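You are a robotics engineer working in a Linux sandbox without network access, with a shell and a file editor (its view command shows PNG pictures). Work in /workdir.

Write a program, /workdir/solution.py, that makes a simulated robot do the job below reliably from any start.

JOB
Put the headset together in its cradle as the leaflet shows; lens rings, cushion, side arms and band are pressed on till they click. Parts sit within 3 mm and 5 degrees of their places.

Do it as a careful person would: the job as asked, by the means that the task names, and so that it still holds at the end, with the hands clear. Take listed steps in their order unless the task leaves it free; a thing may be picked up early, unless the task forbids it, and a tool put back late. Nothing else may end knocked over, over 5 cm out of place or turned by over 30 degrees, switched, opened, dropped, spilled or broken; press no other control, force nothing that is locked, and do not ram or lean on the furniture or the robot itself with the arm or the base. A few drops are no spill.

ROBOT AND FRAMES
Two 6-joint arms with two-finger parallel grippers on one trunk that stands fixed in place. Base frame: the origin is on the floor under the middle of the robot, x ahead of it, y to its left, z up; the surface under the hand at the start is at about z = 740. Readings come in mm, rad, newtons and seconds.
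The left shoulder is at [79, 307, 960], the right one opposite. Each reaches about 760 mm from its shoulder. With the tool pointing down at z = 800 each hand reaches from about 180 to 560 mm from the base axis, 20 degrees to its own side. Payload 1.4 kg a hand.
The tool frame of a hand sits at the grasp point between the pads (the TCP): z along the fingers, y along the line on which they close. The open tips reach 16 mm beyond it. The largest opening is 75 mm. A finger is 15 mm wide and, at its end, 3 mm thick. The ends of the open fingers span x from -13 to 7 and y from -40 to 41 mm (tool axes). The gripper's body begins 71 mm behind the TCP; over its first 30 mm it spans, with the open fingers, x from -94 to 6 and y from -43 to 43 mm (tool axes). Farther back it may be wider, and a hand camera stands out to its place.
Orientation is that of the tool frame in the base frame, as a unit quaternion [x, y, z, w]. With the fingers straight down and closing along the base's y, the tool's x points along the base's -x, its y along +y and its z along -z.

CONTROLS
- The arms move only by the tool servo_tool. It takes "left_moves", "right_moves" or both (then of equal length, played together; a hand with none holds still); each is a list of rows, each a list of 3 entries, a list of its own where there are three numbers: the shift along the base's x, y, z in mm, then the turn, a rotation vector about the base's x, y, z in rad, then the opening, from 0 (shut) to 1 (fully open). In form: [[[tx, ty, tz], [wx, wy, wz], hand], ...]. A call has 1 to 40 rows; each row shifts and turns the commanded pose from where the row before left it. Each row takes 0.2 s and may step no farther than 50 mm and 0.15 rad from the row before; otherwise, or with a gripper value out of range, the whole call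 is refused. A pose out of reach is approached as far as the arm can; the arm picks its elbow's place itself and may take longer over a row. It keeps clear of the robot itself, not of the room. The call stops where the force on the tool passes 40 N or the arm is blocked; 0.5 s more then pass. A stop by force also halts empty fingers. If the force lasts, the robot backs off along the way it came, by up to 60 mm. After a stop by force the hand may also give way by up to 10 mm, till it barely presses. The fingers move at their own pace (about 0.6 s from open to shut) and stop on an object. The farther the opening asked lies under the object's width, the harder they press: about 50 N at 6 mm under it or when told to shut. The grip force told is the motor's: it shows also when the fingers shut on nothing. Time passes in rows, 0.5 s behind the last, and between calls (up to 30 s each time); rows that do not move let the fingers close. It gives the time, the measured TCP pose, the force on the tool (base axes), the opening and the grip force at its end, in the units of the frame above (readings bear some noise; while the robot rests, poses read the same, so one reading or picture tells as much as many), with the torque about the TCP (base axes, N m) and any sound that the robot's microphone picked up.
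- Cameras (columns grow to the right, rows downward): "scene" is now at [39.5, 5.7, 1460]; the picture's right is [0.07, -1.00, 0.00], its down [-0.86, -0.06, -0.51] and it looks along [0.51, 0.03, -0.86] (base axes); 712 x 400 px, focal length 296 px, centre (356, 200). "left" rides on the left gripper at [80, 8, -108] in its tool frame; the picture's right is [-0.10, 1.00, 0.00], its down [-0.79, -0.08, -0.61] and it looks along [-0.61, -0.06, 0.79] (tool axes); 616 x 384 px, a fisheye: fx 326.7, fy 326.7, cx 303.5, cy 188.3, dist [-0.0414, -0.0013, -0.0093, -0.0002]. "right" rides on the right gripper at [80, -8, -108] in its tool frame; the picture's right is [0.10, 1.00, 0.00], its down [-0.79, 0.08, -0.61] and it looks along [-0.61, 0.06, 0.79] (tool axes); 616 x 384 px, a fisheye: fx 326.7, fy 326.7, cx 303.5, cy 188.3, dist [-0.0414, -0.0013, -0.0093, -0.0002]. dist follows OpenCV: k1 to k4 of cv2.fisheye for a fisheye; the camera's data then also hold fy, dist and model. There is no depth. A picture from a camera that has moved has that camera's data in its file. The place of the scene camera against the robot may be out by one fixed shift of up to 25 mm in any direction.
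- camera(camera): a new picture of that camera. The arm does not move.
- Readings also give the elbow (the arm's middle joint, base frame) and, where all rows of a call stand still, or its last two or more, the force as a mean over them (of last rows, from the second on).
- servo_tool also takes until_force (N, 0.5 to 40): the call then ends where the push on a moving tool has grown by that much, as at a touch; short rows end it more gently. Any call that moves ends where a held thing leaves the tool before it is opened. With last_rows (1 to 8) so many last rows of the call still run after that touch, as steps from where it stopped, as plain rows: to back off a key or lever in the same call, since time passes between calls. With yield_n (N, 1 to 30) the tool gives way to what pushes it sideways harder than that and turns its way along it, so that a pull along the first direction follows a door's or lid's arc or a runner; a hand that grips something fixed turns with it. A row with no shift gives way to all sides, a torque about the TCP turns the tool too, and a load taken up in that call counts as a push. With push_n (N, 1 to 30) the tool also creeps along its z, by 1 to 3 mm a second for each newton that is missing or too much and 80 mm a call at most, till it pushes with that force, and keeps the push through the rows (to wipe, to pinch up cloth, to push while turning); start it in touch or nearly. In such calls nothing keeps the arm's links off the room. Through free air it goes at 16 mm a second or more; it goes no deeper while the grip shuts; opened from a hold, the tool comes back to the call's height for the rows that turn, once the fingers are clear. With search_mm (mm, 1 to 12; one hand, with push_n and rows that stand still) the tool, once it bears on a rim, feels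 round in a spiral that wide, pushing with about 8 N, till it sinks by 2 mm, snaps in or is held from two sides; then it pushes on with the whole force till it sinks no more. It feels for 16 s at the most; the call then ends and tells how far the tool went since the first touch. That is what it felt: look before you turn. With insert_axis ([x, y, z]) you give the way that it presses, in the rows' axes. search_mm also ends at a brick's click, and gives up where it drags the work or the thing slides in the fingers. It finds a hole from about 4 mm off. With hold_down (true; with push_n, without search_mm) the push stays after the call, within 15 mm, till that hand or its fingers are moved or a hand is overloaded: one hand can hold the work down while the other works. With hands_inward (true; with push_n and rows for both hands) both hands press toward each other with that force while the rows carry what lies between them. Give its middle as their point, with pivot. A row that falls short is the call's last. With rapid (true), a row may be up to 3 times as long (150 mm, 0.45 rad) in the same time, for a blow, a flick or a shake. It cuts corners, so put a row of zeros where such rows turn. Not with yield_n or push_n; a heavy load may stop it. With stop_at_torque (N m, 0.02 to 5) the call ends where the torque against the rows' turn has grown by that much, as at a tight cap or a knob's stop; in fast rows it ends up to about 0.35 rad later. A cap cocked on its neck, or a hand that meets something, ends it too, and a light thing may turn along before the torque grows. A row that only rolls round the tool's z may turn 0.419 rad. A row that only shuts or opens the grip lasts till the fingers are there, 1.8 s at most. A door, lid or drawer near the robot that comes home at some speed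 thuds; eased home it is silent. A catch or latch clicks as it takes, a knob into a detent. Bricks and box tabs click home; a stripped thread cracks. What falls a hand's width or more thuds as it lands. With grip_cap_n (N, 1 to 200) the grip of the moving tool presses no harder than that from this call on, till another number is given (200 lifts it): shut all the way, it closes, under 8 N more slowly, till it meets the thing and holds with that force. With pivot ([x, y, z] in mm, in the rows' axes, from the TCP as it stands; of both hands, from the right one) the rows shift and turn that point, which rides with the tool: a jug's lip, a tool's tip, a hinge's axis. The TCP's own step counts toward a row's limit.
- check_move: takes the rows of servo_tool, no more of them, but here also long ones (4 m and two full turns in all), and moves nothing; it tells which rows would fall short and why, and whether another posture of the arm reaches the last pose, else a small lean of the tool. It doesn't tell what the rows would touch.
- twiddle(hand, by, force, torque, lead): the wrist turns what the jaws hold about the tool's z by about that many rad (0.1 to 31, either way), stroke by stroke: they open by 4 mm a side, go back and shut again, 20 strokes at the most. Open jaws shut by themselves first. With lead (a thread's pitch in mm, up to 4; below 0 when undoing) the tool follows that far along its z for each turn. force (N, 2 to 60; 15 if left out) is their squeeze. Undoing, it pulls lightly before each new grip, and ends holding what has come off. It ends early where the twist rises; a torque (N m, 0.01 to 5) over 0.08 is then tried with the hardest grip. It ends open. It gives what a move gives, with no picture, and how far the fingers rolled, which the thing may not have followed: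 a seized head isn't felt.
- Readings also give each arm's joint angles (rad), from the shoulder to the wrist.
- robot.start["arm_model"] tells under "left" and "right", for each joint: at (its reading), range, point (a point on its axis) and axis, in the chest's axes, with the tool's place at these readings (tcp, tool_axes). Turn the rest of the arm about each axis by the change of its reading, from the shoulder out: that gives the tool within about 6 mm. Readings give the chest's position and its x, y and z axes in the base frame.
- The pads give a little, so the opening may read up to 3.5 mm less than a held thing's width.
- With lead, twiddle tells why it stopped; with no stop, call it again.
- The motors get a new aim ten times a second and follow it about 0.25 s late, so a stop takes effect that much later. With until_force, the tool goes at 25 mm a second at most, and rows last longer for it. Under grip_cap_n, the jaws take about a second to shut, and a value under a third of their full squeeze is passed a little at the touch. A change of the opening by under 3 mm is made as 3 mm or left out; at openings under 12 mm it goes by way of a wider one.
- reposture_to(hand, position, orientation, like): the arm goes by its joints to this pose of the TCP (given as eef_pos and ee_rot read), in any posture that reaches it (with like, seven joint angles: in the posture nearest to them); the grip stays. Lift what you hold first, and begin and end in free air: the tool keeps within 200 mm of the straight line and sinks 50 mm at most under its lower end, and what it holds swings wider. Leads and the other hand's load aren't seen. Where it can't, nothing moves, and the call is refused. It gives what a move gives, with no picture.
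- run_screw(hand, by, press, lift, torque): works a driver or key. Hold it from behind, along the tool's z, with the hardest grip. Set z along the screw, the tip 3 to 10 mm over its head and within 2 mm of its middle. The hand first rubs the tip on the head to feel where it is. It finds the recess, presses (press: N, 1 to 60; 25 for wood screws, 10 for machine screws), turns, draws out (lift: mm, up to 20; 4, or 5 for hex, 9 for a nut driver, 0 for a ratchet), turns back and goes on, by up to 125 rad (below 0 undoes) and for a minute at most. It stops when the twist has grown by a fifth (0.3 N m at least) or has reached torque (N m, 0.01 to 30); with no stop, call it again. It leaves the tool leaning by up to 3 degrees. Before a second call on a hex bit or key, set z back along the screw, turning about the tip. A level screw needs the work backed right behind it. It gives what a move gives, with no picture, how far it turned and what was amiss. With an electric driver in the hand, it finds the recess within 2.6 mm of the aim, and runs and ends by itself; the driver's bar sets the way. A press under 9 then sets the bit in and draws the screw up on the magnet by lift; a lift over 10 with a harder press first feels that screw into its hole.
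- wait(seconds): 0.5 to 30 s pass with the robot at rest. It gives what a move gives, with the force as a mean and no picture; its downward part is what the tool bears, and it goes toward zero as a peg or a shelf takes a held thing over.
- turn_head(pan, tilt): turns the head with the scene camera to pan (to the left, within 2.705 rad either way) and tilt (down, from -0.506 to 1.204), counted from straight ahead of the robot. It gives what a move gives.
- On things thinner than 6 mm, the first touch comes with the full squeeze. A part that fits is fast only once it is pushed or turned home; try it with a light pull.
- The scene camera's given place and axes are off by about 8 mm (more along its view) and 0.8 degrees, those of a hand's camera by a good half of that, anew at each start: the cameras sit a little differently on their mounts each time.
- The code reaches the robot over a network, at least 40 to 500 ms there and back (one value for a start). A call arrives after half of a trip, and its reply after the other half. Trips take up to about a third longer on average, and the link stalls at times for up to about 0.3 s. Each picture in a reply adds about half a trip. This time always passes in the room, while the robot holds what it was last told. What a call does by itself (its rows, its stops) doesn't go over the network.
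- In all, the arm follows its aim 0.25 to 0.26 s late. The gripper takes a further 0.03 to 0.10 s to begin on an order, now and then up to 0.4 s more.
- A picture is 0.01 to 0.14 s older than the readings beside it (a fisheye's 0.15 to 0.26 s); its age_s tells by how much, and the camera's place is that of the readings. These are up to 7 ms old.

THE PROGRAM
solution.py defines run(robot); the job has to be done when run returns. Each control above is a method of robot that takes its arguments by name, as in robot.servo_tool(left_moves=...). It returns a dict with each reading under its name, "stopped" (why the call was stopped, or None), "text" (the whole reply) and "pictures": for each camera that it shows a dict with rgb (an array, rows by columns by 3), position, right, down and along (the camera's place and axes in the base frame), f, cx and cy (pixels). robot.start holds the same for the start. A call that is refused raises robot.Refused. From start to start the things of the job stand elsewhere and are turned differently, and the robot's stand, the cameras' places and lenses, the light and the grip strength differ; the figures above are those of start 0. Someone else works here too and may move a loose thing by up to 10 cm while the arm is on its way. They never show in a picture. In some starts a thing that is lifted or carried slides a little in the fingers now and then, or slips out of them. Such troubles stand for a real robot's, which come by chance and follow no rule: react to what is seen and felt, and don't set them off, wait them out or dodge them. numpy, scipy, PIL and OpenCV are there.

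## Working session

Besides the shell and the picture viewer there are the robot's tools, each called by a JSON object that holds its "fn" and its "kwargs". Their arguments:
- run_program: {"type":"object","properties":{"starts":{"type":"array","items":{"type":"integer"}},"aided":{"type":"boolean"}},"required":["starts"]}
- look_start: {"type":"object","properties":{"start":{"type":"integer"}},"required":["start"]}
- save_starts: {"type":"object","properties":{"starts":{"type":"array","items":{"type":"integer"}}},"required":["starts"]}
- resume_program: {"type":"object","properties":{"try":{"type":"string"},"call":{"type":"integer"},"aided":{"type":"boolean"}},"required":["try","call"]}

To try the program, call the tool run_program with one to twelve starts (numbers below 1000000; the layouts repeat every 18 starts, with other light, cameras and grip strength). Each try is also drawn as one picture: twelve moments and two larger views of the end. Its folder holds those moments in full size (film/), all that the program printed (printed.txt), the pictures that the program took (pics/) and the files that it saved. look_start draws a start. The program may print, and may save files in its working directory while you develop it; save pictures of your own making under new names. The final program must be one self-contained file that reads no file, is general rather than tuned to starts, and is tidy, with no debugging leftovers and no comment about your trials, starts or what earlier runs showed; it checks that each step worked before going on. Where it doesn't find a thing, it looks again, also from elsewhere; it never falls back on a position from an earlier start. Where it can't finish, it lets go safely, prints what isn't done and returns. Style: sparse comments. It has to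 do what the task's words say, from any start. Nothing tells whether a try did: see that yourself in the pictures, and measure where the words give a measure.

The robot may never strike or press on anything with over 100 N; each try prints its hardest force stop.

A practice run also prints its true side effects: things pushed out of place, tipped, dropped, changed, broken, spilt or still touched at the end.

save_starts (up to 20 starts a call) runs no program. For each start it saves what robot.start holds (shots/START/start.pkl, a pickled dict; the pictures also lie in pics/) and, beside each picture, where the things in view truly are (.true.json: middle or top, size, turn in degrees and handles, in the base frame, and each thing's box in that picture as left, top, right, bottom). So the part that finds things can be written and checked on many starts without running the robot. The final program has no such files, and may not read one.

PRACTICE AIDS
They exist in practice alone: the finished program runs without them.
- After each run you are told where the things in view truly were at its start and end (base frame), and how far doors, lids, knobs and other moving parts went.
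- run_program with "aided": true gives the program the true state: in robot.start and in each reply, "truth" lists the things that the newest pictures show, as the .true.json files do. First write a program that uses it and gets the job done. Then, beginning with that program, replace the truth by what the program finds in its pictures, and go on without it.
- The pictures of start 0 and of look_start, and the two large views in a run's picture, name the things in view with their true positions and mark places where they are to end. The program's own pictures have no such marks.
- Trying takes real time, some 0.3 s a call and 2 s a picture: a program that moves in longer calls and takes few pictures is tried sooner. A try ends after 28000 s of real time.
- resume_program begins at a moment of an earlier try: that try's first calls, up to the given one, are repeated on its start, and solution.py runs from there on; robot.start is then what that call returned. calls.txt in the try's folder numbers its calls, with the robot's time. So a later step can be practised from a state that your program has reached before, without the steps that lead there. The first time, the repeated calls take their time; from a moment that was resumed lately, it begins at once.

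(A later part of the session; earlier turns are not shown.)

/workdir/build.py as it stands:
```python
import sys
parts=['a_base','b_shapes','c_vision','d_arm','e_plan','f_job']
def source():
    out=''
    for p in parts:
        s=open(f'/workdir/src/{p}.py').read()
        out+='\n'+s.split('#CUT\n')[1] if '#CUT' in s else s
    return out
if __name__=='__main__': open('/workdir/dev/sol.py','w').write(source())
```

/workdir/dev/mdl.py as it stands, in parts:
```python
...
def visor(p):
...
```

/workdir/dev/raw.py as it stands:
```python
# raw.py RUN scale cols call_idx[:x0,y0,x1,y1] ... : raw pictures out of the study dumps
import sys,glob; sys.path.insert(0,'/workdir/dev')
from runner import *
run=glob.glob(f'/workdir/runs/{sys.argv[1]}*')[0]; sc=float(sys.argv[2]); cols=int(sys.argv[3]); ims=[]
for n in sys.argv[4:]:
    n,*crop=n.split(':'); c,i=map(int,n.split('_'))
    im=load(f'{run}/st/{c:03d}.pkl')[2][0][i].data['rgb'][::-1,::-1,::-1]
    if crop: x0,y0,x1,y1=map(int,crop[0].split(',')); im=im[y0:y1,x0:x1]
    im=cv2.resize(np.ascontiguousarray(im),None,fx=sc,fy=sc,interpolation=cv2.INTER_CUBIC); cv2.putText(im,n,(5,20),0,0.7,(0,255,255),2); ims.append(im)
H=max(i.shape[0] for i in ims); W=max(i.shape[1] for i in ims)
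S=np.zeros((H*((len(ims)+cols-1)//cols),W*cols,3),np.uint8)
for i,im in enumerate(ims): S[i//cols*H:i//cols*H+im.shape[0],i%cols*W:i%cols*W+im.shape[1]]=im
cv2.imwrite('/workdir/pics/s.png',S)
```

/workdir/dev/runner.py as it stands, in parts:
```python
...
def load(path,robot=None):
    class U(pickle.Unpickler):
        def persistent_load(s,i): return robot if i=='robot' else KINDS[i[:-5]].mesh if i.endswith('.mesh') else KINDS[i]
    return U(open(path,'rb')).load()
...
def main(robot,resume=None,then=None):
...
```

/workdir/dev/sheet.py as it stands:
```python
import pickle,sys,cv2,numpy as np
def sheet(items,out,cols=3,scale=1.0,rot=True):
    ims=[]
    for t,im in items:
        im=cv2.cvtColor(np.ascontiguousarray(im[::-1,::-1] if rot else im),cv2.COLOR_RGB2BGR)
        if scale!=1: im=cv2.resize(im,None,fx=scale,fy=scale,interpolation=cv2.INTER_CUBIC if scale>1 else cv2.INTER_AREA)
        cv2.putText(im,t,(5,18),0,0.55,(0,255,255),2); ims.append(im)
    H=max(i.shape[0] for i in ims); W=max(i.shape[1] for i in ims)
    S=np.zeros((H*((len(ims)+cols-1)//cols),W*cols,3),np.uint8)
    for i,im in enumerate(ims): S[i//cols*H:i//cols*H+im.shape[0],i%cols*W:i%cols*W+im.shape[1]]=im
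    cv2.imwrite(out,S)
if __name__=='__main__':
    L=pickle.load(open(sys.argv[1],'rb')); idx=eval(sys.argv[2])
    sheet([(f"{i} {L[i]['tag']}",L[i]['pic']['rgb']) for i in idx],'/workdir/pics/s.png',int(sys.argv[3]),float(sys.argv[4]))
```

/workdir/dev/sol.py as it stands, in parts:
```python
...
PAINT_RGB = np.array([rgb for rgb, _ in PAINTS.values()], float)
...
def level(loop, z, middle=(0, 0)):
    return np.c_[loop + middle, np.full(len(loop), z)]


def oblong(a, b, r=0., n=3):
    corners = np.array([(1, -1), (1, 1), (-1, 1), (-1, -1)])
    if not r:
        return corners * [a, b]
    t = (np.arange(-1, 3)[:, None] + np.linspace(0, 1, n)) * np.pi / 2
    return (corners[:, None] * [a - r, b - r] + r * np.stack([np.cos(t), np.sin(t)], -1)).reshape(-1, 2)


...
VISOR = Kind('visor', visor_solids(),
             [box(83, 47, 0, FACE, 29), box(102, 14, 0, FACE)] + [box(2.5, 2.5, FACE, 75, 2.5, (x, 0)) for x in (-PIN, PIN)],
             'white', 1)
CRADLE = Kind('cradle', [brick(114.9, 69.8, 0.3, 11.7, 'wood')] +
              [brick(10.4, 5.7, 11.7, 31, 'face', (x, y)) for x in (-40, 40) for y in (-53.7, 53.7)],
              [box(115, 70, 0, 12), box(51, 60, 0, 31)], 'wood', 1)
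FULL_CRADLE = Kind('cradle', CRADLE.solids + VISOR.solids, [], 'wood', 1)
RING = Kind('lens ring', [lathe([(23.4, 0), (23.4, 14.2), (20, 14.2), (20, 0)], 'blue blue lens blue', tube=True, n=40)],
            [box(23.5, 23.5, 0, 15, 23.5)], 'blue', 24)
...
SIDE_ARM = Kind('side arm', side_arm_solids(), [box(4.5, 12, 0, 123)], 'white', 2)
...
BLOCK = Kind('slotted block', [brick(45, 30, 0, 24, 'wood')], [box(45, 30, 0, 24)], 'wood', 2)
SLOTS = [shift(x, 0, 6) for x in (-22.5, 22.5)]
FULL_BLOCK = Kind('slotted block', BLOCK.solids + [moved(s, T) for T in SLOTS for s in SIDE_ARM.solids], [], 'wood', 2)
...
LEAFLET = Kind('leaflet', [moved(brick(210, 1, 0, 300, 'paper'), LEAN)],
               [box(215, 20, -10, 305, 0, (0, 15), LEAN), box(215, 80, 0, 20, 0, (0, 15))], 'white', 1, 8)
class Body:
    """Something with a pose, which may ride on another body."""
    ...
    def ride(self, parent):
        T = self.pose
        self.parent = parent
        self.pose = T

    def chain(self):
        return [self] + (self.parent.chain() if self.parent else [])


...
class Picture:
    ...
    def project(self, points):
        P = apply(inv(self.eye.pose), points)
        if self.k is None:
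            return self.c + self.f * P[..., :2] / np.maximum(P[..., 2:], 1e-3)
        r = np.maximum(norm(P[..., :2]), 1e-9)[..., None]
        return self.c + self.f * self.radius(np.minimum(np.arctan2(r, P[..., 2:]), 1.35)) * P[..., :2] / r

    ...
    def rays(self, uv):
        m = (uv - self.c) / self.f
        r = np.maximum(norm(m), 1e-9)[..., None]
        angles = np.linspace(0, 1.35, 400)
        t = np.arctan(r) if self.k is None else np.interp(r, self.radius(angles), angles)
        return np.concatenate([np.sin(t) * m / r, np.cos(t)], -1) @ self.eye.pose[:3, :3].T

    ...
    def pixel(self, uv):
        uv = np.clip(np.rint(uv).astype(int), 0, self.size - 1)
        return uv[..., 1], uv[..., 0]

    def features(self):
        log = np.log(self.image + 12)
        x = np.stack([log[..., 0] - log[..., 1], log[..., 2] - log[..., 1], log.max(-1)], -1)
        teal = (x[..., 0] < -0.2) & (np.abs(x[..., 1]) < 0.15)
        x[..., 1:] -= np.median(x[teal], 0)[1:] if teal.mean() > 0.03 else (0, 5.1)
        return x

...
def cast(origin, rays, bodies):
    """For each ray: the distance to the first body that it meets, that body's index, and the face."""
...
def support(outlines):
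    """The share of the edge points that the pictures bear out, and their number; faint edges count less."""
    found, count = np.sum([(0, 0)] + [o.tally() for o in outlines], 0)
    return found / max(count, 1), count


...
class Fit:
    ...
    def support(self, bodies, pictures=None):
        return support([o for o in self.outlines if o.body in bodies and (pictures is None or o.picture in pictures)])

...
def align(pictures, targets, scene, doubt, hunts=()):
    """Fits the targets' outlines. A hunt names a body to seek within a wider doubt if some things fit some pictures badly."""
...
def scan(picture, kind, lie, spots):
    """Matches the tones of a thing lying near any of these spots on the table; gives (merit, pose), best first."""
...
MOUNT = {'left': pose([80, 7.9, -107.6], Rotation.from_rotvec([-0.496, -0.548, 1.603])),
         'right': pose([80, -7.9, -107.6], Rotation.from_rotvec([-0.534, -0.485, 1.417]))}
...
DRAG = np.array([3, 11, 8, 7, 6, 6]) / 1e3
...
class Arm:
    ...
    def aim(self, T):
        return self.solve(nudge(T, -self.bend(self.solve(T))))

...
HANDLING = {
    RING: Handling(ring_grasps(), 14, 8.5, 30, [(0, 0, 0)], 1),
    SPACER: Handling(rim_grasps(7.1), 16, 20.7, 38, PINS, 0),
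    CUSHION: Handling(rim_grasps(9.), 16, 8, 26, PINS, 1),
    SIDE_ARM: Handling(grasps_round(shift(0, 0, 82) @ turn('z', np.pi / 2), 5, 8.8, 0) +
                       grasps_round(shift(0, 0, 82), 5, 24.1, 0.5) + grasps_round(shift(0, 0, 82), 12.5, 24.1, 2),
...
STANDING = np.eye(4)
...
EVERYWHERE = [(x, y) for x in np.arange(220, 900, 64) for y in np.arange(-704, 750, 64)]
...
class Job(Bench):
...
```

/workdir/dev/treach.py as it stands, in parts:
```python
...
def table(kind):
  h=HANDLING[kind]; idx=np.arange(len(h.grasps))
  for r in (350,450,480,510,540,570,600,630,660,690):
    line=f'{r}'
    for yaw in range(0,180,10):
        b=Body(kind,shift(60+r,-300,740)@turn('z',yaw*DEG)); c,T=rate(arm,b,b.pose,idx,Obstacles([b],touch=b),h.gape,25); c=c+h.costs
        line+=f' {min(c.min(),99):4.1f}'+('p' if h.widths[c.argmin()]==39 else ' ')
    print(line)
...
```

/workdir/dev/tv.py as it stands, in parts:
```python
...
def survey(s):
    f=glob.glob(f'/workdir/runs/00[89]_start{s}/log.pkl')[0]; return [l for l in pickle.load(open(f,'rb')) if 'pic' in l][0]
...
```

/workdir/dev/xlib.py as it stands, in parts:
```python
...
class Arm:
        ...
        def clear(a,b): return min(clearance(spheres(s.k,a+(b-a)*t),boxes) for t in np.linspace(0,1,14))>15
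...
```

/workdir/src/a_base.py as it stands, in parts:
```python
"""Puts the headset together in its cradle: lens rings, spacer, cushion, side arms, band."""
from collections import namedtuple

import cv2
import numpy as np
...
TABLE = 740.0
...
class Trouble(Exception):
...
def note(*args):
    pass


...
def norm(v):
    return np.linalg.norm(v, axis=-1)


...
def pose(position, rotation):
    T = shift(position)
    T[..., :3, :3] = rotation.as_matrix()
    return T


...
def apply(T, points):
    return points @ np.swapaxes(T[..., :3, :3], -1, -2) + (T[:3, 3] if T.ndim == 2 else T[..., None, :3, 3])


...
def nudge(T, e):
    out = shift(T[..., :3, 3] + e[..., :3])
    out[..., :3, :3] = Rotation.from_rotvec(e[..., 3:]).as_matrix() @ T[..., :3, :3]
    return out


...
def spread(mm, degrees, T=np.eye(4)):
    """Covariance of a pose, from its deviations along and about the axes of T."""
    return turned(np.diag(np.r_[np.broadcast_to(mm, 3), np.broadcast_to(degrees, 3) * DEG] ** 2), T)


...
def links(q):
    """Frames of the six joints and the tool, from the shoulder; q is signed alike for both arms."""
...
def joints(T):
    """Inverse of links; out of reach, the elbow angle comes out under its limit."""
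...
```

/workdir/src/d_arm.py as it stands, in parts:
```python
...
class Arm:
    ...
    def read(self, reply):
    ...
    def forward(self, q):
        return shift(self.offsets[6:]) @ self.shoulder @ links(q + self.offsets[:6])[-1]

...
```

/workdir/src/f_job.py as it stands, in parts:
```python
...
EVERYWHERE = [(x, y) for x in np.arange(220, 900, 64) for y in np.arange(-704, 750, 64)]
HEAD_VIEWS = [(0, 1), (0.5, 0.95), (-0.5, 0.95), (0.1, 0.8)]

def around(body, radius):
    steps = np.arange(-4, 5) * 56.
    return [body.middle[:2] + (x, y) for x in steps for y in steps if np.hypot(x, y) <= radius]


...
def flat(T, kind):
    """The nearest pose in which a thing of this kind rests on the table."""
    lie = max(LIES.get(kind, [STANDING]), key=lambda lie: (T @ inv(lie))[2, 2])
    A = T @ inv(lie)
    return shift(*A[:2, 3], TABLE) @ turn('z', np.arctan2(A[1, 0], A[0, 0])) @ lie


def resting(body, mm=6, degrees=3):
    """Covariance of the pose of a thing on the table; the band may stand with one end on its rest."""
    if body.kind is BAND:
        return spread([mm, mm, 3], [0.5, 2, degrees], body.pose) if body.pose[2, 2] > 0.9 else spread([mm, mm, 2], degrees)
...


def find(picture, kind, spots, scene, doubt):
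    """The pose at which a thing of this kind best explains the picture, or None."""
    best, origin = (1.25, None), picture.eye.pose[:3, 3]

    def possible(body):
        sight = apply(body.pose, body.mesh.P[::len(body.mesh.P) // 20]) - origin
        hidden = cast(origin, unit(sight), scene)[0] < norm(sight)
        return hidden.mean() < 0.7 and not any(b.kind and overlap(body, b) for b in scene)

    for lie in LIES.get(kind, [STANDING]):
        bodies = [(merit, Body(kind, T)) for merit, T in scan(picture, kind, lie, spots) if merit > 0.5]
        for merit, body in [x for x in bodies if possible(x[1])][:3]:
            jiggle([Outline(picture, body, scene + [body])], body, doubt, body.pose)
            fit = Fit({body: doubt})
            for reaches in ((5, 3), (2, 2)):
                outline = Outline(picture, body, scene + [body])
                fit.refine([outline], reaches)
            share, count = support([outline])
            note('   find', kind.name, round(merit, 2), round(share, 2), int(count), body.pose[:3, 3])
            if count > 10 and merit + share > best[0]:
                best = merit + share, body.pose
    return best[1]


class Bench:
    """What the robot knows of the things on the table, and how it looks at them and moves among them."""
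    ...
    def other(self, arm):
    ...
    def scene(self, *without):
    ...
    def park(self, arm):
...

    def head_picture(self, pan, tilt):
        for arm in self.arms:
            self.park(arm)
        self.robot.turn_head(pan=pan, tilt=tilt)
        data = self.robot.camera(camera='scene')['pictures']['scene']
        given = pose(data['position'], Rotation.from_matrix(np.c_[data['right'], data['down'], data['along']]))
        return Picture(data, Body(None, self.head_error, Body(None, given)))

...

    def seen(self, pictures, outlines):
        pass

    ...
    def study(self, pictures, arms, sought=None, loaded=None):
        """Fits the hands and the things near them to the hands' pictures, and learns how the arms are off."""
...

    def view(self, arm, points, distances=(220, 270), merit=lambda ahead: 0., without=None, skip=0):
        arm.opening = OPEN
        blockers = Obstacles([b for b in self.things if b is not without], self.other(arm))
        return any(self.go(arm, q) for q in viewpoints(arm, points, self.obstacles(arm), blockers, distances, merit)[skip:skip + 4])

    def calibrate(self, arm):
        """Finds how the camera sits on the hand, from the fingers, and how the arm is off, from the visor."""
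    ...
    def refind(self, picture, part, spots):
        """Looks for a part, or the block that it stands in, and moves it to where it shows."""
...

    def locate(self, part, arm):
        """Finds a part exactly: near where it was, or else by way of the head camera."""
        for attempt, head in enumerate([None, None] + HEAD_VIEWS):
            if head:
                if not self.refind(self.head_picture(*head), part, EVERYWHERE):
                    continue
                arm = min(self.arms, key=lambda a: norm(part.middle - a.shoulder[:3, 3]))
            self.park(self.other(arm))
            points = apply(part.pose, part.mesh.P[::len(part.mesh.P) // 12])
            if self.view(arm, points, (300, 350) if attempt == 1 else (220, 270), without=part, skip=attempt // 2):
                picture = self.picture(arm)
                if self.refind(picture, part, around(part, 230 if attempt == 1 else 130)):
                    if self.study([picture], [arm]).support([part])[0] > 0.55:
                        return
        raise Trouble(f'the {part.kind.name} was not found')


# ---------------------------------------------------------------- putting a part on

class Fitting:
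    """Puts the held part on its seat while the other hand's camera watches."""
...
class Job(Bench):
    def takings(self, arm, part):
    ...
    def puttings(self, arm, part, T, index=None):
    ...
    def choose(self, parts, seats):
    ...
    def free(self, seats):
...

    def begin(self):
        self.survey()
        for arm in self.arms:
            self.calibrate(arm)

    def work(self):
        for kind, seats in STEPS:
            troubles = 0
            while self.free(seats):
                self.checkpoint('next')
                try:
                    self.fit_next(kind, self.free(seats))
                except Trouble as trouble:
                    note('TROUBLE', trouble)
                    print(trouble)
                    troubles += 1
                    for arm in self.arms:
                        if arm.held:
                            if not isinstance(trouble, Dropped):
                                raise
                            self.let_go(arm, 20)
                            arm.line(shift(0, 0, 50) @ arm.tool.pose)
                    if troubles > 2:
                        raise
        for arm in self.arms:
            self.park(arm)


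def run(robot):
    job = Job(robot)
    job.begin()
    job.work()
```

```bash
cd /workdir; cat > dev/fake.py <<'E'
"""A kinematic stand-in that draws its pictures from the models: catches coding slips before a real try."""
import sys,os,pickle,copy; sys.path.insert(0,'/workdir/dev')
import runner; from runner import *
from tv import survey
class Fake:
    class Refused(Exception): pass
    def __init__(s,n):
        s.start=pickle.load(open(f'/workdir/shots/{n}/start.pkl','rb')); s.r=dict(s.start); s.n=n; s.T={}; s.w=8
    def servo_tool(s,**kw):
        for arm in JOB[0].arms:
            h=arm.name; s.T.setdefault(h,links(arm.q)[-1])
            for a,b,g in kw.get(h+'_moves',[]):
                assert norm(np.array(a))<=50 and norm(np.array(b))<=0.15,(a,b)
                s.T[h]=nudge(s.T[h],np.r_[a,b]); s.r[h+'_width']=max(g*75,s.w*(g==0))
            if h+'_moves' in kw:
                q=joints(s.T[h])
                if arm.held and arm.held.parent is arm.tool and getattr(JOB[0],'x').seat is not None and abs(arm.command-arm.q).max()>0.0 and 0: pass
                s.r[h+'_joint angles']=np.insert(q*[-arm.sign,1,1,1,arm.sign,arm.sign]+[0,0,0,0,np.pi/2,0],2,0).tolist()
        s.r['text']='snap' if len(kw[list(kw)[0]])==12 and s.press else ''; s.r['heard']='snap'; s.r['stopped']=None; return dict(s.r)
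    press=False
    def turn_head(s,**kw): return dict(s.r)
    def wait(s,**kw): return dict(s.r)
    def camera(s,camera):
        if camera=='scene': return dict(pictures=dict(scene=survey(s.n)['pic']))
        arm=JOB[0].arms[camera=='right']
        d=dict(s.start['pictures'][camera]); p=Picture(d,Body(None,arm.tool.pose@MOUNT[camera])); scene=JOB[0].scene()
        uv=np.stack(np.meshgrid(np.arange(616.),np.arange(384.)),-1).reshape(-1,2)
        depth,ow,fa=[np.concatenate(x) for x in zip(*[cast(p.eye.pose[:3,3],r,scene) for r in np.array_split(p.rays(uv),12)])]
        col=np.zeros((len(uv),3))+PAINT_RGB[0]
        for k,b in enumerate(scene): col[ow==k]=PAINT_RGB[b.mesh.paint[fa[ow==k]]]*(0.75+0.25*b.mesh.N[fa[ow==k]]@b.pose[2,:3])[:,None]
        d['rgb']=col.reshape(384,616,3).astype(np.uint8); return dict(pictures={camera:d})
JOB=[]; init=Job.__init__
def hook(self,robot): JOB.append(self); init(self,robot)
Job.__init__=hook
take=Job.take
def take2(self,plan): self.robot.robot.w=HANDLING[plan.part.kind].widths[plan.grasp]; self.robot.robot.press=False; take(self,plan)
Job.take=take2
press=Fitting.press
def press2(self): self.bench.robot.robot.press=True; return press(self)
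Fitting.press=press2
Arm.leaning=lambda s,T,force,point: s.aim(T)
sol.DRAG[:]=0
if __name__=='__main__':
    os.makedirs(f'/workdir/runs/fake{sys.argv[1]}',exist_ok=True); os.chdir(f'/workdir/runs/fake{sys.argv[1]}'); main(Fake(int(sys.argv[1])))
E
rm -rf runs/fake; (timeout 560 python3 dev/fake.py 0 & timeout 560 python3 dev/fake.py 3; wait); ./nv fake0 0 'settle|find|study|lean|seen|grasp|heard|hunt|before|opened' | tail -70;  ./nv fake3 0 'settle|find|study|lean|seen|grasp|heard|hunt|before|opened' | tail -12
```

```text
; pickle.dump((name,kw,{k:v for k,v in r.items() if k!='pictures'}),s.f); s.f.flush()
  File "/workdir/dev/fake.py", line 17, in servo_tool
    if arm.held and arm.held.parent is arm.tool and getattr(JOB[0],'x').seat is not None and abs(arm.command-arm.q).max()>0.0 and 0: pass
                                                    ~~~~~~~^^^^^^^^^^^^
AttributeError: 'Job' object has no attribute 'x'

; pickle.dump((name,kw,{k:v for k,v in r.items() if k!='pictures'}),s.f); s.f.flush()
  File "/workdir/dev/fake.py", line 17, in servo_tool
    if arm.held and arm.held.parent is arm.tool and getattr(JOB[0],'x').seat is not None and abs(arm.command-arm.q).max()>0.0 and 0: pass
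                                                    ~~~~~~~^^^^^^^^^^^^
AttributeError: 'Job' object has no attribute 'x'

[4] survey [lens ring] {cradle: 0.99, visor: 0.96, leafle: 0.98, spacer: 0.99, cushio: 0.77, band: 0.9, slotte: 0.99, side a: 0.85, band r: 1.0, lens 
[6] survey [lens ring] {cradle: 0.99, visor: 0.96, leafle: 0.98, spacer: 0.99, cushio: 0.77, band: 0.9, slotte: 0.99, side a: 0.85, band r: 1.0, lens 
[8] survey [lens ring] {cradle: 0.99, visor: 0.96, leafle: 0.99, spacer: 0.99, cushio: 0.77, band: 0.9, slotte: 0.99, side a: 0.85, band r: 1.0, lens 
[10] survey [lens ring] {cradle: 0.99, visor: 0.96, leafle: 0.98, spacer: 0.99, cushio: 0.78, band: 0.9, slotte: 0.99, side a: 0.85, band r: 1.0, lens
[12] mount left [0.01 0.08 0.13 0.04 -0 0.01] 0.99 199
[18] offsets [0.03 -0.04 -0.01 0.15 0.02 -0.01] [0.38 -0.5 0.15]
[21] mount right [0.04 0.04 -0.12 0.01 -0.02 0.02] 0.99 199
[27] offsets [-0.01 0.01 -0 0.08 0.04 0.04] [0.54 0.13 0.01]
[28] == checkpoint next 17s real, 17s cpu
[28] lens ring right 4.04 9 0 direct
[30] refound lens ring [0.08 -0 0.03]
[30] lens ring right 4.07 9 0 direct
[36] width 46.80 46.80 [-0 0 -0 -0 -0 0]
[37] Traceback (most recent call last):
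 File "/workdir/dev/runner.py", line 63, in main
 else: sol.run(rec)
 ~~~~~~~^^^^^
 File "/workdir/dev/sol.py", line 1665, in run
 job.work()
 ~~~~~~~~^^
 File "/workdir/dev/sol.py", line 1645, in work
 self.fit_next(kind, self.free(seats))
 ~~~~~~~~~~~~~^^^^^^^^^^^^^^^^^^^^^^^^
 File "/workdir/dev/sol.py", line 1620, in fit_next
 self.take(plan)
 ~~~~~~~~~^^^^^^
 File "/workdir/dev/fake.py", line 36, in take2
 ~~~~^^^^^^^^^^^
 File "/workdir/dev/sol.py", line 1591, in take
 arm.line(shift(0, 0, 32) @ arm.tool.pose, 5)
 ~~~~~~~~^^^^^^^^^^^^^^^^^^^^^^^^^^^^^^^^^^^^
 File "/workdir/dev/sol.py", line 845, in line
 return self.play([self.aim(nudge(self.tool.pose, e * t)) for t in np.arange(1, n + 1) / n])
 ~~~~~~~~~^^^^^^^^^^^^^^^^^^^^^^^^^^^^^^^^^^^^^^^^^^^^^^^^^^^^^^^^^^^^^^^^^^^^^^^^^^^
 File "/workdir/dev/sol.py", line 837, in play
 done = self.send(path + self.sag + lead + fade * (self.command - start - self.sag))
 File "/workdir/dev/sol.py", line 812, in send
 self.read(self.robot.servo_tool(**{self.name + _moves: rows}, **options))
 ~~~~~~~~~~~~~~~~~~~~~^^^^^^^^^^^^^^^^^^^^^^^^^^^^^^^^^^^^^^^^^^^
 File "/workdir/dev/runner.py", line 12, in call
 r=getattr(s.robot,name)(**kw); pickle.dump((name,kw,{k:v for k,v in r.items() if k!=pictures}),s.f); s.f.flush()
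 File "/workdir/dev/fake.py", line 17, in servo_tool
 if arm.held and arm.held.parent is arm.tool and getattr(JOB[0],x).seat is not None and abs(arm.command-arm.q).max()>0.0 and 0: pass
 ~~~~~~~^^^^^^^^^^^^
AttributeError: Job object has no attribute x

[37] end 18s real, 18s cpu
 done = self.send(path + self.sag + lead + fade * (self.command - start - self.sag))
 File "/workdir/dev/sol.py", line 812, in send
 self.read(self.robot.servo_tool(**{self.name + _moves: rows}, **options))
 ~~~~~~~~~~~~~~~~~~~~~^^^^^^^^^^^^^^^^^^^^^^^^^^^^^^^^^^^^^^^^^^^
 File "/workdir/dev/runner.py", line 12, in call
 r=getattr(s.robot,name)(**kw); pickle.dump((name,kw,{k:v for k,v in r.items() if k!=pictures}),s.f); s.f.flush()
 File "/workdir/dev/fake.py", line 17, in servo_tool
 if arm.held and arm.held.parent is arm.tool and getattr(JOB[0],x).seat is not None and abs(arm.command-arm.q).max()>0.0 and 0: pass
 ~~~~~~~^^^^^^^^^^^^
AttributeError: Job object has no attribute x

[33] end 18s real, 18s cpu
```

```bash
cd /workdir; sed -i '/and 0: pass/d' dev/fake.py; ./nv fake0 0 'settle' | head -24; python3 - <<'E'
import cv2
a=cv2.imread('/workdir/runs/fake0/ov/004_0.jpg')[200:560,600:1300]; cv2.imwrite('/workdir/pics/s.png',cv2.resize(a,None,fx=1.6,fy=1.6))
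E
```

```text
[4] find cradle 0.84 0.98 761 [505.19 -39.88 725.53]
[4] find cradle 0.80 0.89 764 [505.87 -39.9 725.27]
[4] find cradle 0.59 0.98 764 [503.46 -39.8 728.24]
[4] find leaflet 0.76 0.96 231 [774.37 -40.45 736.67]
[4] find leaflet 0.70 0.65 231 [747.7 -46.68 752.09]
[4] find leaflet 0.67 0.66 231 [766.06 -34.64 745.5 ]
[4] find spacer 0.71 0.99 497 [440.08 192.32 728.49]
[4] find spacer 0.61 0.83 501 [440.26 192.66 728.08]
[4] find spacer 0.52 0.44 519 [438.49 205.47 733.95]
[4] find cushion 0.80 0.77 577 [437.4 371.03 731.2 ]
[4] find cushion 0.70 0.70 564 [436.31 370.13 732.88]
[4] find cushion 0.59 0.45 552 [426.19 353.96 747.24]
[4] find band 0.84 0.90 274 [614.59 -501.52 736.12]
[4] find band 0.67 0.83 278 [606.99 -494.54 743.79]
[4] find band 0.60 0.44 272 [614.47 -505.79 732.85]
[4] find band 0.61 0.15 386 [198.76 411.92 744.99]
[4] find band 0.57 0.18 397 [286.17 265.51 755.76]
[4] find band 0.57 0.19 351 [255.4 546.71 747.26]
[4] find slotted block 0.74 0.94 311 [491.64 -210.73 741.42]
[4] find slotted block 0.64 0.94 312 [489.43 -209.84 744.56]
[4] find slotted block 0.60 0.49 310 [489.82 -203.49 744.73]
[4] find band rest 0.80 1 72 [604.94 -437.48 736.59]
[4] find band rest 0.75 0.89 73 [587.22 -421.69 764.17]
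[4] find band rest 0.70 1 70 [620.53 -450.43 714.04]
```

View /workdir/pics/s.png

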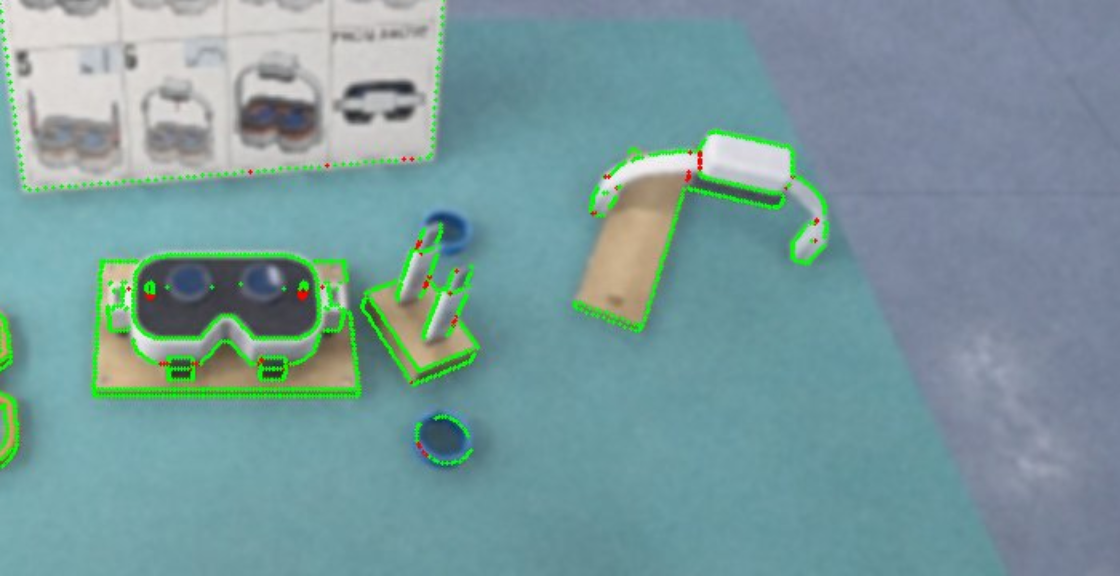

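```bash
cd /workdir; ./nv fake0 0 'settle' | sed -n 25,34p; cd dev; python3 - <<'E'
from runner import *
from tv import survey
d=survey(0)['pic']
given=pose(d['position'],Rotation.from_matrix(np.c_[d['right'],d['down'],d['along']]))
p=Picture(d,Body(None,given))
for m,T in scan(p,RING,STANDING,EVERYWHERE): print(round(m,2),T[:3,3])
f=p.features(); 
for x,y in ((607,-246),(386,-210)):
    P=np.array([[x+21.5*np.cos(a)+8,y+21.5*np.sin(a)-8,754] for a in np.arange(8)*np.pi/4]); v,u=p.pixel(p.project(P)); print(np.round(f[v,u]*100).T.astype(int))
E
```

```text
[4] find lens ring 0.71 0.76 37 [386.21 -220.54 733.68]
[4] find lens ring 0.59 0.48 31 [630.34 -267.56 726.64]
[4] find lens ring 0.58 0.63 35 [406.51 -231.13 714.44]
[4] find lens ring 0.59 0.48 31 [630.34 -267.56 726.64]
[4] find lens ring 0.54 0.30 10 [597.36 -249.44 704.6 ]
[4] find lens ring 0.52 0.60 30 [601.79 -272.83 730.18]
[4] survey [lens ring] {cradle: 0.99, visor: 0.96, leafle: 0.98, spacer: 0.99, cushio: 0.77, band: 0.9, slotte: 0.99, side a: 0.85, band r: 1.0, lens 
[6] find lens ring 0.59 0.38 32 [637.24 -267.99 723.17]
[6] find lens ring 0.54 0.22 9 [603.72 -251.66 704.82]
[6] find lens ring 0.52 0.55 28 [609.31 -274.7 726.05]
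0.71 [ 384.  -217.5  740. ]
0.59 [ 637.5 -262.   740. ]
0.58 [ 410. -244.  740.]
0.54 [ 602.5 -254.5  740. ]
0.52 [ 602. -282.  740.]
0.47 [ 634. -230.  740.]
0.44 [ 578. -278.  740.]
0.43 [568.   -6.5 740. ]
[[-41 -44 -45  -6 -44 -63 -41 -42]
 [  1   1  12   6  16  38   6   2]
 [  6   6  16  -2 -61  -4   5   7]]
[[-41 -43 -47 -52 -41 -59 -43 -40]
 [  2   2  21  27  18  37  16   1]
 [-19  -9   3 -46 -60  -3  -4 -10]]
```

```bash
cd /workdir; python3 dev/raw.py r018 2.2 3 24_0:200,200,420,384 27_0:200,200,420,384 68_0:200,200,420,384 71_0:200,200,420,384 36_1:200,200,420,384 84_1:200,200,420,384
```

```text
(no output)
```

View /workdir/pics/s.png

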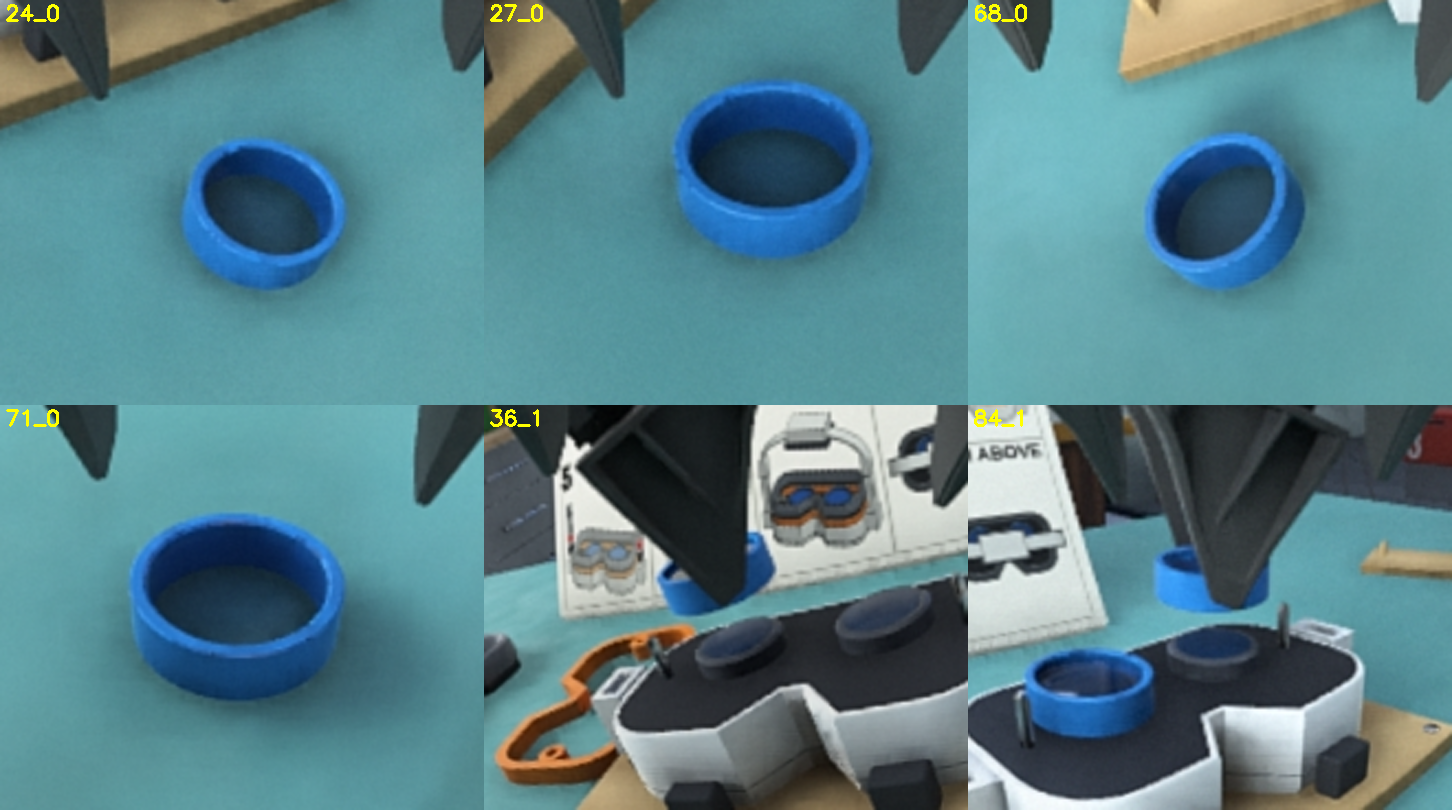

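```bash
cd /workdir; python3 - <<'E'
s=open('src/f_job.py').read()
s=s.replace("HEAD_VIEWS = [(0, 1), (0.5, 0.95), (-0.5, 0.95), (0.1, 0.8)]","""HEAD_VIEWS = [(0, 1), (0.4, 0.9), (-0.4, 0.9)]
PATCHES = [(560, -250), (540, 300), (380, -200), (380, 200), (500, -480), (500, 520)]""")
s=s.replace("best, origin = (1.25, None)","best, origin = (1. if kind is RING else 1.25, None)")
a=s.index('    def head_picture('); b=s.index('    def seen(')
s=s[:a]+'''    def head_pictures(self):
        for pan, tilt in HEAD_VIEWS:
            for arm in self.arms:
                self.park(arm)
            self.robot.turn_head(pan=pan, tilt=tilt)
            data = self.robot.camera(camera='scene')['pictures']['scene']
            given = pose(data['position'], Rotation.from_matrix(np.c_[data['right'], data['down'], data['along']]))
            yield Picture(data, Body(None, self.head_error, Body(None, given)))

    def hand_pictures(self):
        for x, y in PATCHES:
            arm = self.arms[y < 0]
            self.park(self.other(arm))
            if self.view(arm, level(oblong(110, 130), TABLE, (x, y)), (340, 400), lambda ahead: -8 * ahead[:, 2]):
                yield self.picture(arm)

    def discover(self, picture):
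        """Adds the things not seen so far that show in this picture."""
        found = []
        for kind in list(self.unseen):
            T = find(picture, kind, EVERYWHERE, self.scene(), spread([4, 4, 8], [0.7, 0.7, 4]))
            if T is not None:
                self.unseen.remove(kind)
                body = Body({FULL_BLOCK: BLOCK, FULL_CRADLE: CRADLE}.get(kind, kind), T)
                found.append(body)
                self.things.append(body)
                if kind is FULL_CRADLE:
                    self.cradle, self.visor = body, Body(VISOR, np.eye(4), body)
                    self.things.append(self.visor)
                if kind is FULL_BLOCK:
                    self.things += [Body(SIDE_ARM, slot, body) for slot in SLOTS]
        for body in found:
            body.pose = flat(body.pose, body.kind)
        return found

    def survey(self):
        for picture in self.head_pictures():
            doubt = {b: resting(b, 15, 5) for b in self.discover(picture)}
            fit = align([picture], self.things, self.scene(), {picture.eye: spread(14, 0.8), **doubt})
            self.head_error = picture.eye.local
            self.seen([picture], fit.outlines)
            note('survey', [k.name for k in self.unseen], *['%.2f' % fit.support([b])[0] for b in self.things])
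            if not self.unseen:
                break
        if not self.cradle:
            raise Trouble('the cradle was not found')
        for arm in self.arms:
            self.calibrate(arm)
        for picture in self.hand_pictures() if self.unseen else ():
            self.discover(picture)
            if not self.unseen:
                break

'''+s[b:]
a=s.index('    def locate('); b=s.index('# ---------------------------------------------------------------- putting a part on')
s=s[:a]+'''    def inspect(self, part, arm, distances=(220, 270), radius=130):
        self.park(self.other(arm))
        if not self.view(arm, apply(part.pose, part.mesh.P[::len(part.mesh.P) // 12]), distances, without=part):
            return False
        picture = self.picture(arm)
        return self.refind(picture, part, around(part, radius)) and self.study([picture], [arm]).support([part])[0] > 0.55

    def locate(self, part, arm):
        """Finds a part exactly: near where it was, or else by looking over the whole table."""
        if self.inspect(part, arm) or self.inspect(part, arm, (300, 350), 230):
            return
        for picture in chain(self.head_pictures(), self.hand_pictures()):
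            if self.refind(picture, part, EVERYWHERE):
                if self.inspect(part, min(self.arms, key=lambda a: norm(part.middle - a.shoulder[:3, 3]))):
                    return
        raise Trouble(f'the {part.kind.name} was not found')


'''+s[b:]
s=s.replace(''', without=None, skip=0):''',''', without=None):''').replace("[skip:skip + 4]","[:4]")
a=s.index('    def begin(self):'); b=s.index('    def work(')
s=s[:a]+s[b:]
s=s.replace("job.begin()","job.survey()")
open('src/f_job.py','w').write(s)
s=open('src/a_base.py').read()
s=s.replace('from collections import namedtuple\n','from collections import namedtuple\nfrom itertools import chain\n')
open('src/a_base.py','w').write(s)
E
python3 build.py; cat > dev/tsurvey.py <<'E'
import sys; sys.path.insert(0,'/workdir/dev')
from fake import *
W=pickle.load(open('/workdir/dev/worlds.pkl','rb'))
STATE['log']=open('/dev/null','w'); Bench.seen=lambda *a:None; Bench.calibrate=lambda *a:None; Bench.park=lambda *a:None; Bench.hand_pictures=lambda s:[]
for n in map(int,sys.argv[1:]):
    JOB.clear(); job=Job(Fake(n))
    for a in job.arms: a.tool.pose=a.forward(a.park)
    job.survey(); line=f'{n} unseen {[k.name for k in job.unseen]}'
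    for b in job.things:
        if b.parent is None and b.kind not in (CRADLE,LEAFLET):
            line+=' %.0f'%min([norm(T[:2,3]-b.pose[:2,3]) for name,T in W[n] if name==b.kind.name]+[999])
    print(line,flush=True)
    for a in job.arms: a.robot=None
    P(open(f'/workdir/dev/job{n}.pkl','wb')).dump((job.things,job.cradle,job.visor))
E
(python3 dev/tsurvey.py 0 1 2 3 4 5 6 7 8 & python3 dev/tsurvey.py 9 10 11 12 13 14 15 16 17; wait) 2>&1 | sort -n
```

```text
0 unseen [] 8 8 9 8 9 14 22
1 unseen [] 6 6 4 6 6 3 2
2 unseen [] 17 17 15 16 16 15 11
3 unseen [] 16 17 17 16 18 15 16
4 unseen [] 4 6 9 6 9 7 10
5 unseen [] 7 10 3 3 2 10 8
6 unseen [] 22 23 20 21 21 22 17
7 unseen [] 3 3 2 4 3 2 4
8 unseen [] 32 34 21 27 25 26 26
9 unseen [] 18 18 17 18 18 18 15
10 unseen [] 4 8 5 4 7 7 7
11 unseen [] 11 13 13 12 15 7 14
12 unseen [] 14 12 12 14 12 12 10
13 unseen [] 10 11 16 11 19 11 11
14 unseen [] 12 12 16 11 12 12 20
15 unseen [] 8 8 5 6 4 14 11
16 unseen [] 7 6 12 10 10 13 10
17 unseen [] 12 11 13 13 14 12 8
```

```bash
cd /workdir; cat > dev/tplan.py <<'E'
import sys; sys.path.insert(0,'/workdir/dev')
from fake import *
STATE['log']=open('/dev/null','w')
for n in map(int,sys.argv[1:]):
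    JOB.clear(); job=Job(Fake(n)); job.things,job.cradle,job.visor=load(f'/workdir/dev/job{n}.pkl'); line=f'{n}'; t=time.time()
    for kind,seats in STEPS:
        while job.free(seats):
            parts=[b for b in job.things if b.kind is kind and b not in job.seats]
            try: p=job.choose(parts,job.free(seats))
            except Trouble: line+=f' |{kind.name[:4]} NONE'; break
            line+=f' |{kind.name[:4]} {p.arm.name[0]}{p.cost:.1f}'+(f' skew{p.skew/DEG:.0f}' if p.skew else '')
            if p.seat is None: line+=f' via {p.place[:2,3]} turn {gap(p.part.pose,p.place)[5]/DEG:.0f}'; p.part.ride(None); p.part.pose=p.place
            else: p.part.parent=job.visor; p.part.local=job.seats[p.part]=p.seat
    print(line,f'{time.time()-t:.0f}s',flush=True)
E
(python3 dev/tplan.py 0 1 2 3 4 5 6 7 8 9 10 11 12 13 14 15 16 17 & timeout 500 python3 dev/fake.py 0; wait) 2>&1 | sort -n; ./nv fake0 0 'settle|find|study|lean|seen|grasp|heard|hunt|before|opened|checkp|width|refound' | tail -42
```

```text
    job.work()
    raise Trouble(f'no free way for the {arm.name} arm')
    self.park(arm)
    self.travel(arm, arm.park)
    ~~~~~~~~^^
    ~~~~~~~~~^^^^^
    ~~~~~~~~~~~^^^^^^^^^^^^^^^
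  File "/workdir/dev/sol.py", line 1163, in travel
  File "/workdir/dev/sol.py", line 1167, in park
  File "/workdir/dev/sol.py", line 1676, in work
", line 1682, in run
0 |lens r4.1 |lens r5.0 |spac l4.3 |cush l5.5 |side r2.9 |side NONE |band r6.5 2s
sol.Trouble: no free way for the right arm
1 |lens r3.9 |lens r5.7 |spac r3.7 |cush l3.9 |side r3.0 |side r5.9 |band r3.0 1s
2 |lens l3.8 |lens r4.4 |spac l4.6 |cush l3.8 |side r2.9 |side l2.7 |band r3.7 1s
3 |lens l3.6 |lens l4.6 |spac l3.6 |cush l3.5 |side r3.1 |side l4.2 |band r16.4 skew-15 1s
4 |lens l3.8 |lens r5.4 |spac l4.0 |cush l3.6 |side r2.8 |side l3.4 |band r3.4 1s
5 |lens l3.8 |lens l6.4 |spac l3.5 |cush l3.8 |side r4.1 |side l4.7 |band r3.9 1s
6 |lens l3.9 |lens r4.1 |spac l3.7 |cush l3.5 |side r2.9 |side NONE |band r2.9 2s
7 |lens l3.8 |lens l3.9 |spac l3.6 |cush l3.3 |side r3.0 |side NONE |band r3.8 2s
8 |lens l4.2 |lens l4.9 |spac l4.7 |cush l4.1 |side r2.8 |side l3.5 |band r3.9 1s
9 |lens l4.4 |lens r9.3 via [420.   0.] turn 90 |lens l3.7 |spac l3.5 |cush l3.4 |side r3.4 |side NONE |band l4.7 5s
10 |lens l4.6 |lens l5.3 |spac l3.8 |cush l8.9 |side l4.1 |side r3.8 |band l4.5 1s
11 |lens l3.3 |lens l3.9 |spac l3.4 |cush l3.8 |side l3.0 |side l3.4 |band l7.5 1s
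12 |lens l3.8 |lens r5.1 |spac l4.0 |cush l3.6 |side l3.0 |side l2.9 |band r3.8 1s
13 |lens l5.8 |lens l6.7 |spac l6.7 |cush l13.8 via [420. 405.] turn -90 |cush l5.1 |side r3.7 |side NONE |band r15.2 skew-15 3s
14 |lens l5.8 |lens l6.8 |spac l5.0 |cush l5.2 |side r3.4 |side NONE |band r4.0 1s
15 |lens l3.3 |lens l3.7 |spac l3.5 |cush l3.3 |side l3.3 |side r3.1 |band r4.2 1s
16 |lens l3.8 |lens r5.2 |spac l3.6 |cush l3.6 |side r2.9 |side l3.8 |band r3.7 1s
17 |lens l3.8 |lens r5.9 |spac l3.9 |cush l3.4 |side l3.0 |side r2.8 |band r4.7 1s
[80] spacer left 4.31 9 0 direct
[88] lookouts 29 [11 3 4 0] [-4.11 -2.98 -2.91 -2.89]
[89] watching [250.77 68 172.12]
[112] after [-0.05 0.04 0.09 -0.01 0.02 -0 ] 1 910
[112] cushion left 5.49 171 0 direct
[115] cushion left 5.49 171 0 direct
[123] lookouts 27 [2 6 14 9] [-4.61 -4.56 -4.34 -4.01]
[124] watching [234.83 0.56 95.21]
[141] after [-0 -0.04 0.05 -0.03 -0.04 -0.01] 1 827
[141] side arm right 2.86 22 0 direct
[144] side arm right 2.89 22 0 direct
[152] lookouts 24 [1 3 4 10] [2.79 3.28 3.45 3.54]
[153] watching [285.63 73.65 138.33]
[178] after [-0.09 0.02 -0.02 0.01 0.06 0.26] 1 116
[178] side arm right 5.76 23 0 direct
[181] side arm right 5.72 23 0 direct
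[189] lookouts 13 [0 2 7 9] [1.68 2.76 3.06 3.13]
[190] watching [268.43 0.54 138.52]
[215] after [-0.13 -0.04 -0.03 -0.02 0.08 0.32] 0.98 144
[215] band right 5.41 89 0 direct
[218] band right 5.40 89 0 direct
[226] lookouts 1 [0] [7.11]
[227] watching [326.65 -87.21 141.3 ]
[253] after [0.11 0.01 0.02 -0 0.06 0 ] 1 340
[254] Traceback (most recent call last):
 File "/workdir/dev/runner.py", line 63, in main
 else: sol.run(rec)
 ~~~~~~~^^^^^
 File "/workdir/dev/sol.py", line 1682, in run
 job.work()
 ~~~~~~~~^^
 File "/workdir/dev/sol.py", line 1676, in work
 self.park(arm)
 ~~~~~~~~~^^^^^
 File "/workdir/dev/sol.py", line 1167, in park
 self.travel(arm, arm.park)
 ~~~~~~~~~~~^^^^^^^^^^^^^^^
 File "/workdir/dev/sol.py", line 1163, in travel
 raise Trouble(fno free way for the {arm.name} arm)
sol.Trouble: no free way for the right arm

[254] end 100s real, 96s cpu
```

```bash
cd /workdir; cat > dev/t1.py <<'E'
import sys; sys.path.insert(0,'/workdir/dev')
from fake import *
STATE['log']=open('/dev/null','w')
for n in (0,6,7,9,13,14):
    JOB.clear(); job=Job(Fake(n)); job.things,job.cradle,job.visor=load(f'/workdir/dev/job{n}.pkl')
    for kind,seats in STEPS[:3]:
        for p,s in zip([b for b in job.things if b.kind is kind],seats): p.parent=job.visor; p.local=s
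    print(n,job.visor.pose[:2,3],[b.pose[:2,3] for b in job.things if b.kind is BLOCK])
    H=HANDLING[SIDE_ARM]
    for part in [b for b in job.things if b.kind is SIDE_ARM]:
        for arm in job.arms:
            t=job.takings(arm,part)[0]; ps=[job.puttings(arm,part,job.visor.pose@s)[0] for s in STEPS[3][1]]
            f=lambda c:' '.join(f'{i}:{c[i]:.1f}' for i in np.flatnonzero(np.isfinite(c))[:9] if i<74)
            if arm.name=='right' and part is job.things[-1] or 1 and arm.name=='right': print('  ',arm.name,'take',f(t),'| L',f(ps[0]),'| R',f(ps[1]))
E
python3 dev/t1.py | cut -c1-260
```

```text
0 [501.35 -38.18] [array([ 496.2 , -213.09])]
   right take 14:1.8 15:1.8 16:1.8 17:1.8 18:1.9 19:1.9 20:1.7 21:1.5 22:1.3 | L 23:2.9 24:1.8 25:1.5 26:1.4 27:1.4 28:1.5 29:1.6 61:2.8 | R 19:5.2 20:2.0 21:1.5 22:1.3 23:1.2 24:1.2 25:1.2 26:1.2 27:1.3
   right take 14:2.4 15:2.1 16:2.1 17:2.2 18:2.3 19:2.5 20:2.2 21:1.9 22:1.7 | L 23:2.9 24:1.8 25:1.5 26:1.4 27:1.4 28:1.5 29:1.6 61:2.8 | R 19:5.2 20:2.0 21:1.5 22:1.3 23:1.2 24:1.2 25:1.2 26:1.2 27:1.3
6 [478.01  22.07] [array([ 471.87, -154.98])]
   right take 14:1.7 15:1.8 16:1.8 17:1.8 18:1.9 19:1.9 20:1.7 21:1.5 22:1.3 | L 24:3.6 25:2.0 26:1.6 27:1.6 28:1.6 29:1.7 61:3.9 | R 20:2.1 21:1.6 22:1.4 23:1.3 24:1.2 25:1.2 26:1.2 27:1.3 28:1.4
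   right take 14:2.4 15:2.0 16:2.0 17:2.1 18:2.2 19:2.3 20:2.0 21:1.8 22:1.6 | L 24:3.6 25:2.0 26:1.6 27:1.6 28:1.6 29:1.7 61:3.9 | R 20:2.1 21:1.6 22:1.4 23:1.3 24:1.2 25:1.2 26:1.2 27:1.3 28:1.4
7 [496.73 118.36] [array([594.29, -62.47])]
   right take 59:1.7 60:1.1 61:0.9 62:0.7 63:0.7 64:0.9 65:2.1 | L 28:5.8 29:2.9 | R 22:3.0 23:1.8 24:1.5 25:1.4 26:1.3 27:1.4 28:1.4 29:1.6 60:2.6
   right take 60:2.9 61:2.3 62:2.7 63:2.4 64:2.0 65:2.4 | L 28:5.8 29:2.9 | R 22:3.0 23:1.8 24:1.5 25:1.4 26:1.3 27:1.4 28:1.4 29:1.6 60:2.6
9 [502.68 188.15] [array([586.78,  21.  ])]
   right take 60:1.6 61:1.0 62:0.8 63:0.7 64:0.9 65:2.1 | L  | R 24:3.2 25:1.9 26:1.6 27:1.5 28:1.5 29:1.7 62:2.1 63:1.4 64:1.2
   right take 61:3.1 62:3.0 63:2.6 64:2.1 65:2.4 | L  | R 24:3.2 25:1.9 26:1.6 27:1.5 28:1.5 29:1.7 62:2.2 63:1.7 64:1.7
13 [608.87  64.5 ] [array([ 498.42, -226.55])]
   right take 13:1.6 14:1.8 15:1.9 16:1.9 17:2.0 18:2.1 19:1.9 20:1.6 21:1.4 | L 29:5.6 | R 24:2.7 25:1.7 26:1.5 27:1.4 28:1.5 29:1.6 66:3.0
   right take 15:2.0 16:2.0 17:2.1 18:2.4 19:2.4 20:2.0 21:1.6 22:1.4 23:1.3 | L 29:5.6 | R 24:2.7 25:1.7 26:1.5 27:1.4 28:1.5 29:1.6 66:3.0
14 [610.99  66.77] [array([ 482.16, -203.  ])]
   right take 8:2.6 9:1.4 10:1.3 11:1.3 12:1.4 13:1.6 14:1.8 15:1.9 16:1.9 | L  | R 24:2.9 25:1.8 26:1.5 27:1.4 28:1.5 29:1.6 65:5.1 66:2.9
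   right take 8:1.5 9:1.2 10:1.2 11:1.3 12:1.3 13:1.5 14:1.7 15:1.8 16:1.9 | L  | R 24:2.9 25:1.8 26:1.5 27:1.4 28:1.5 29:1.6 65:5.1 66:2.9
```

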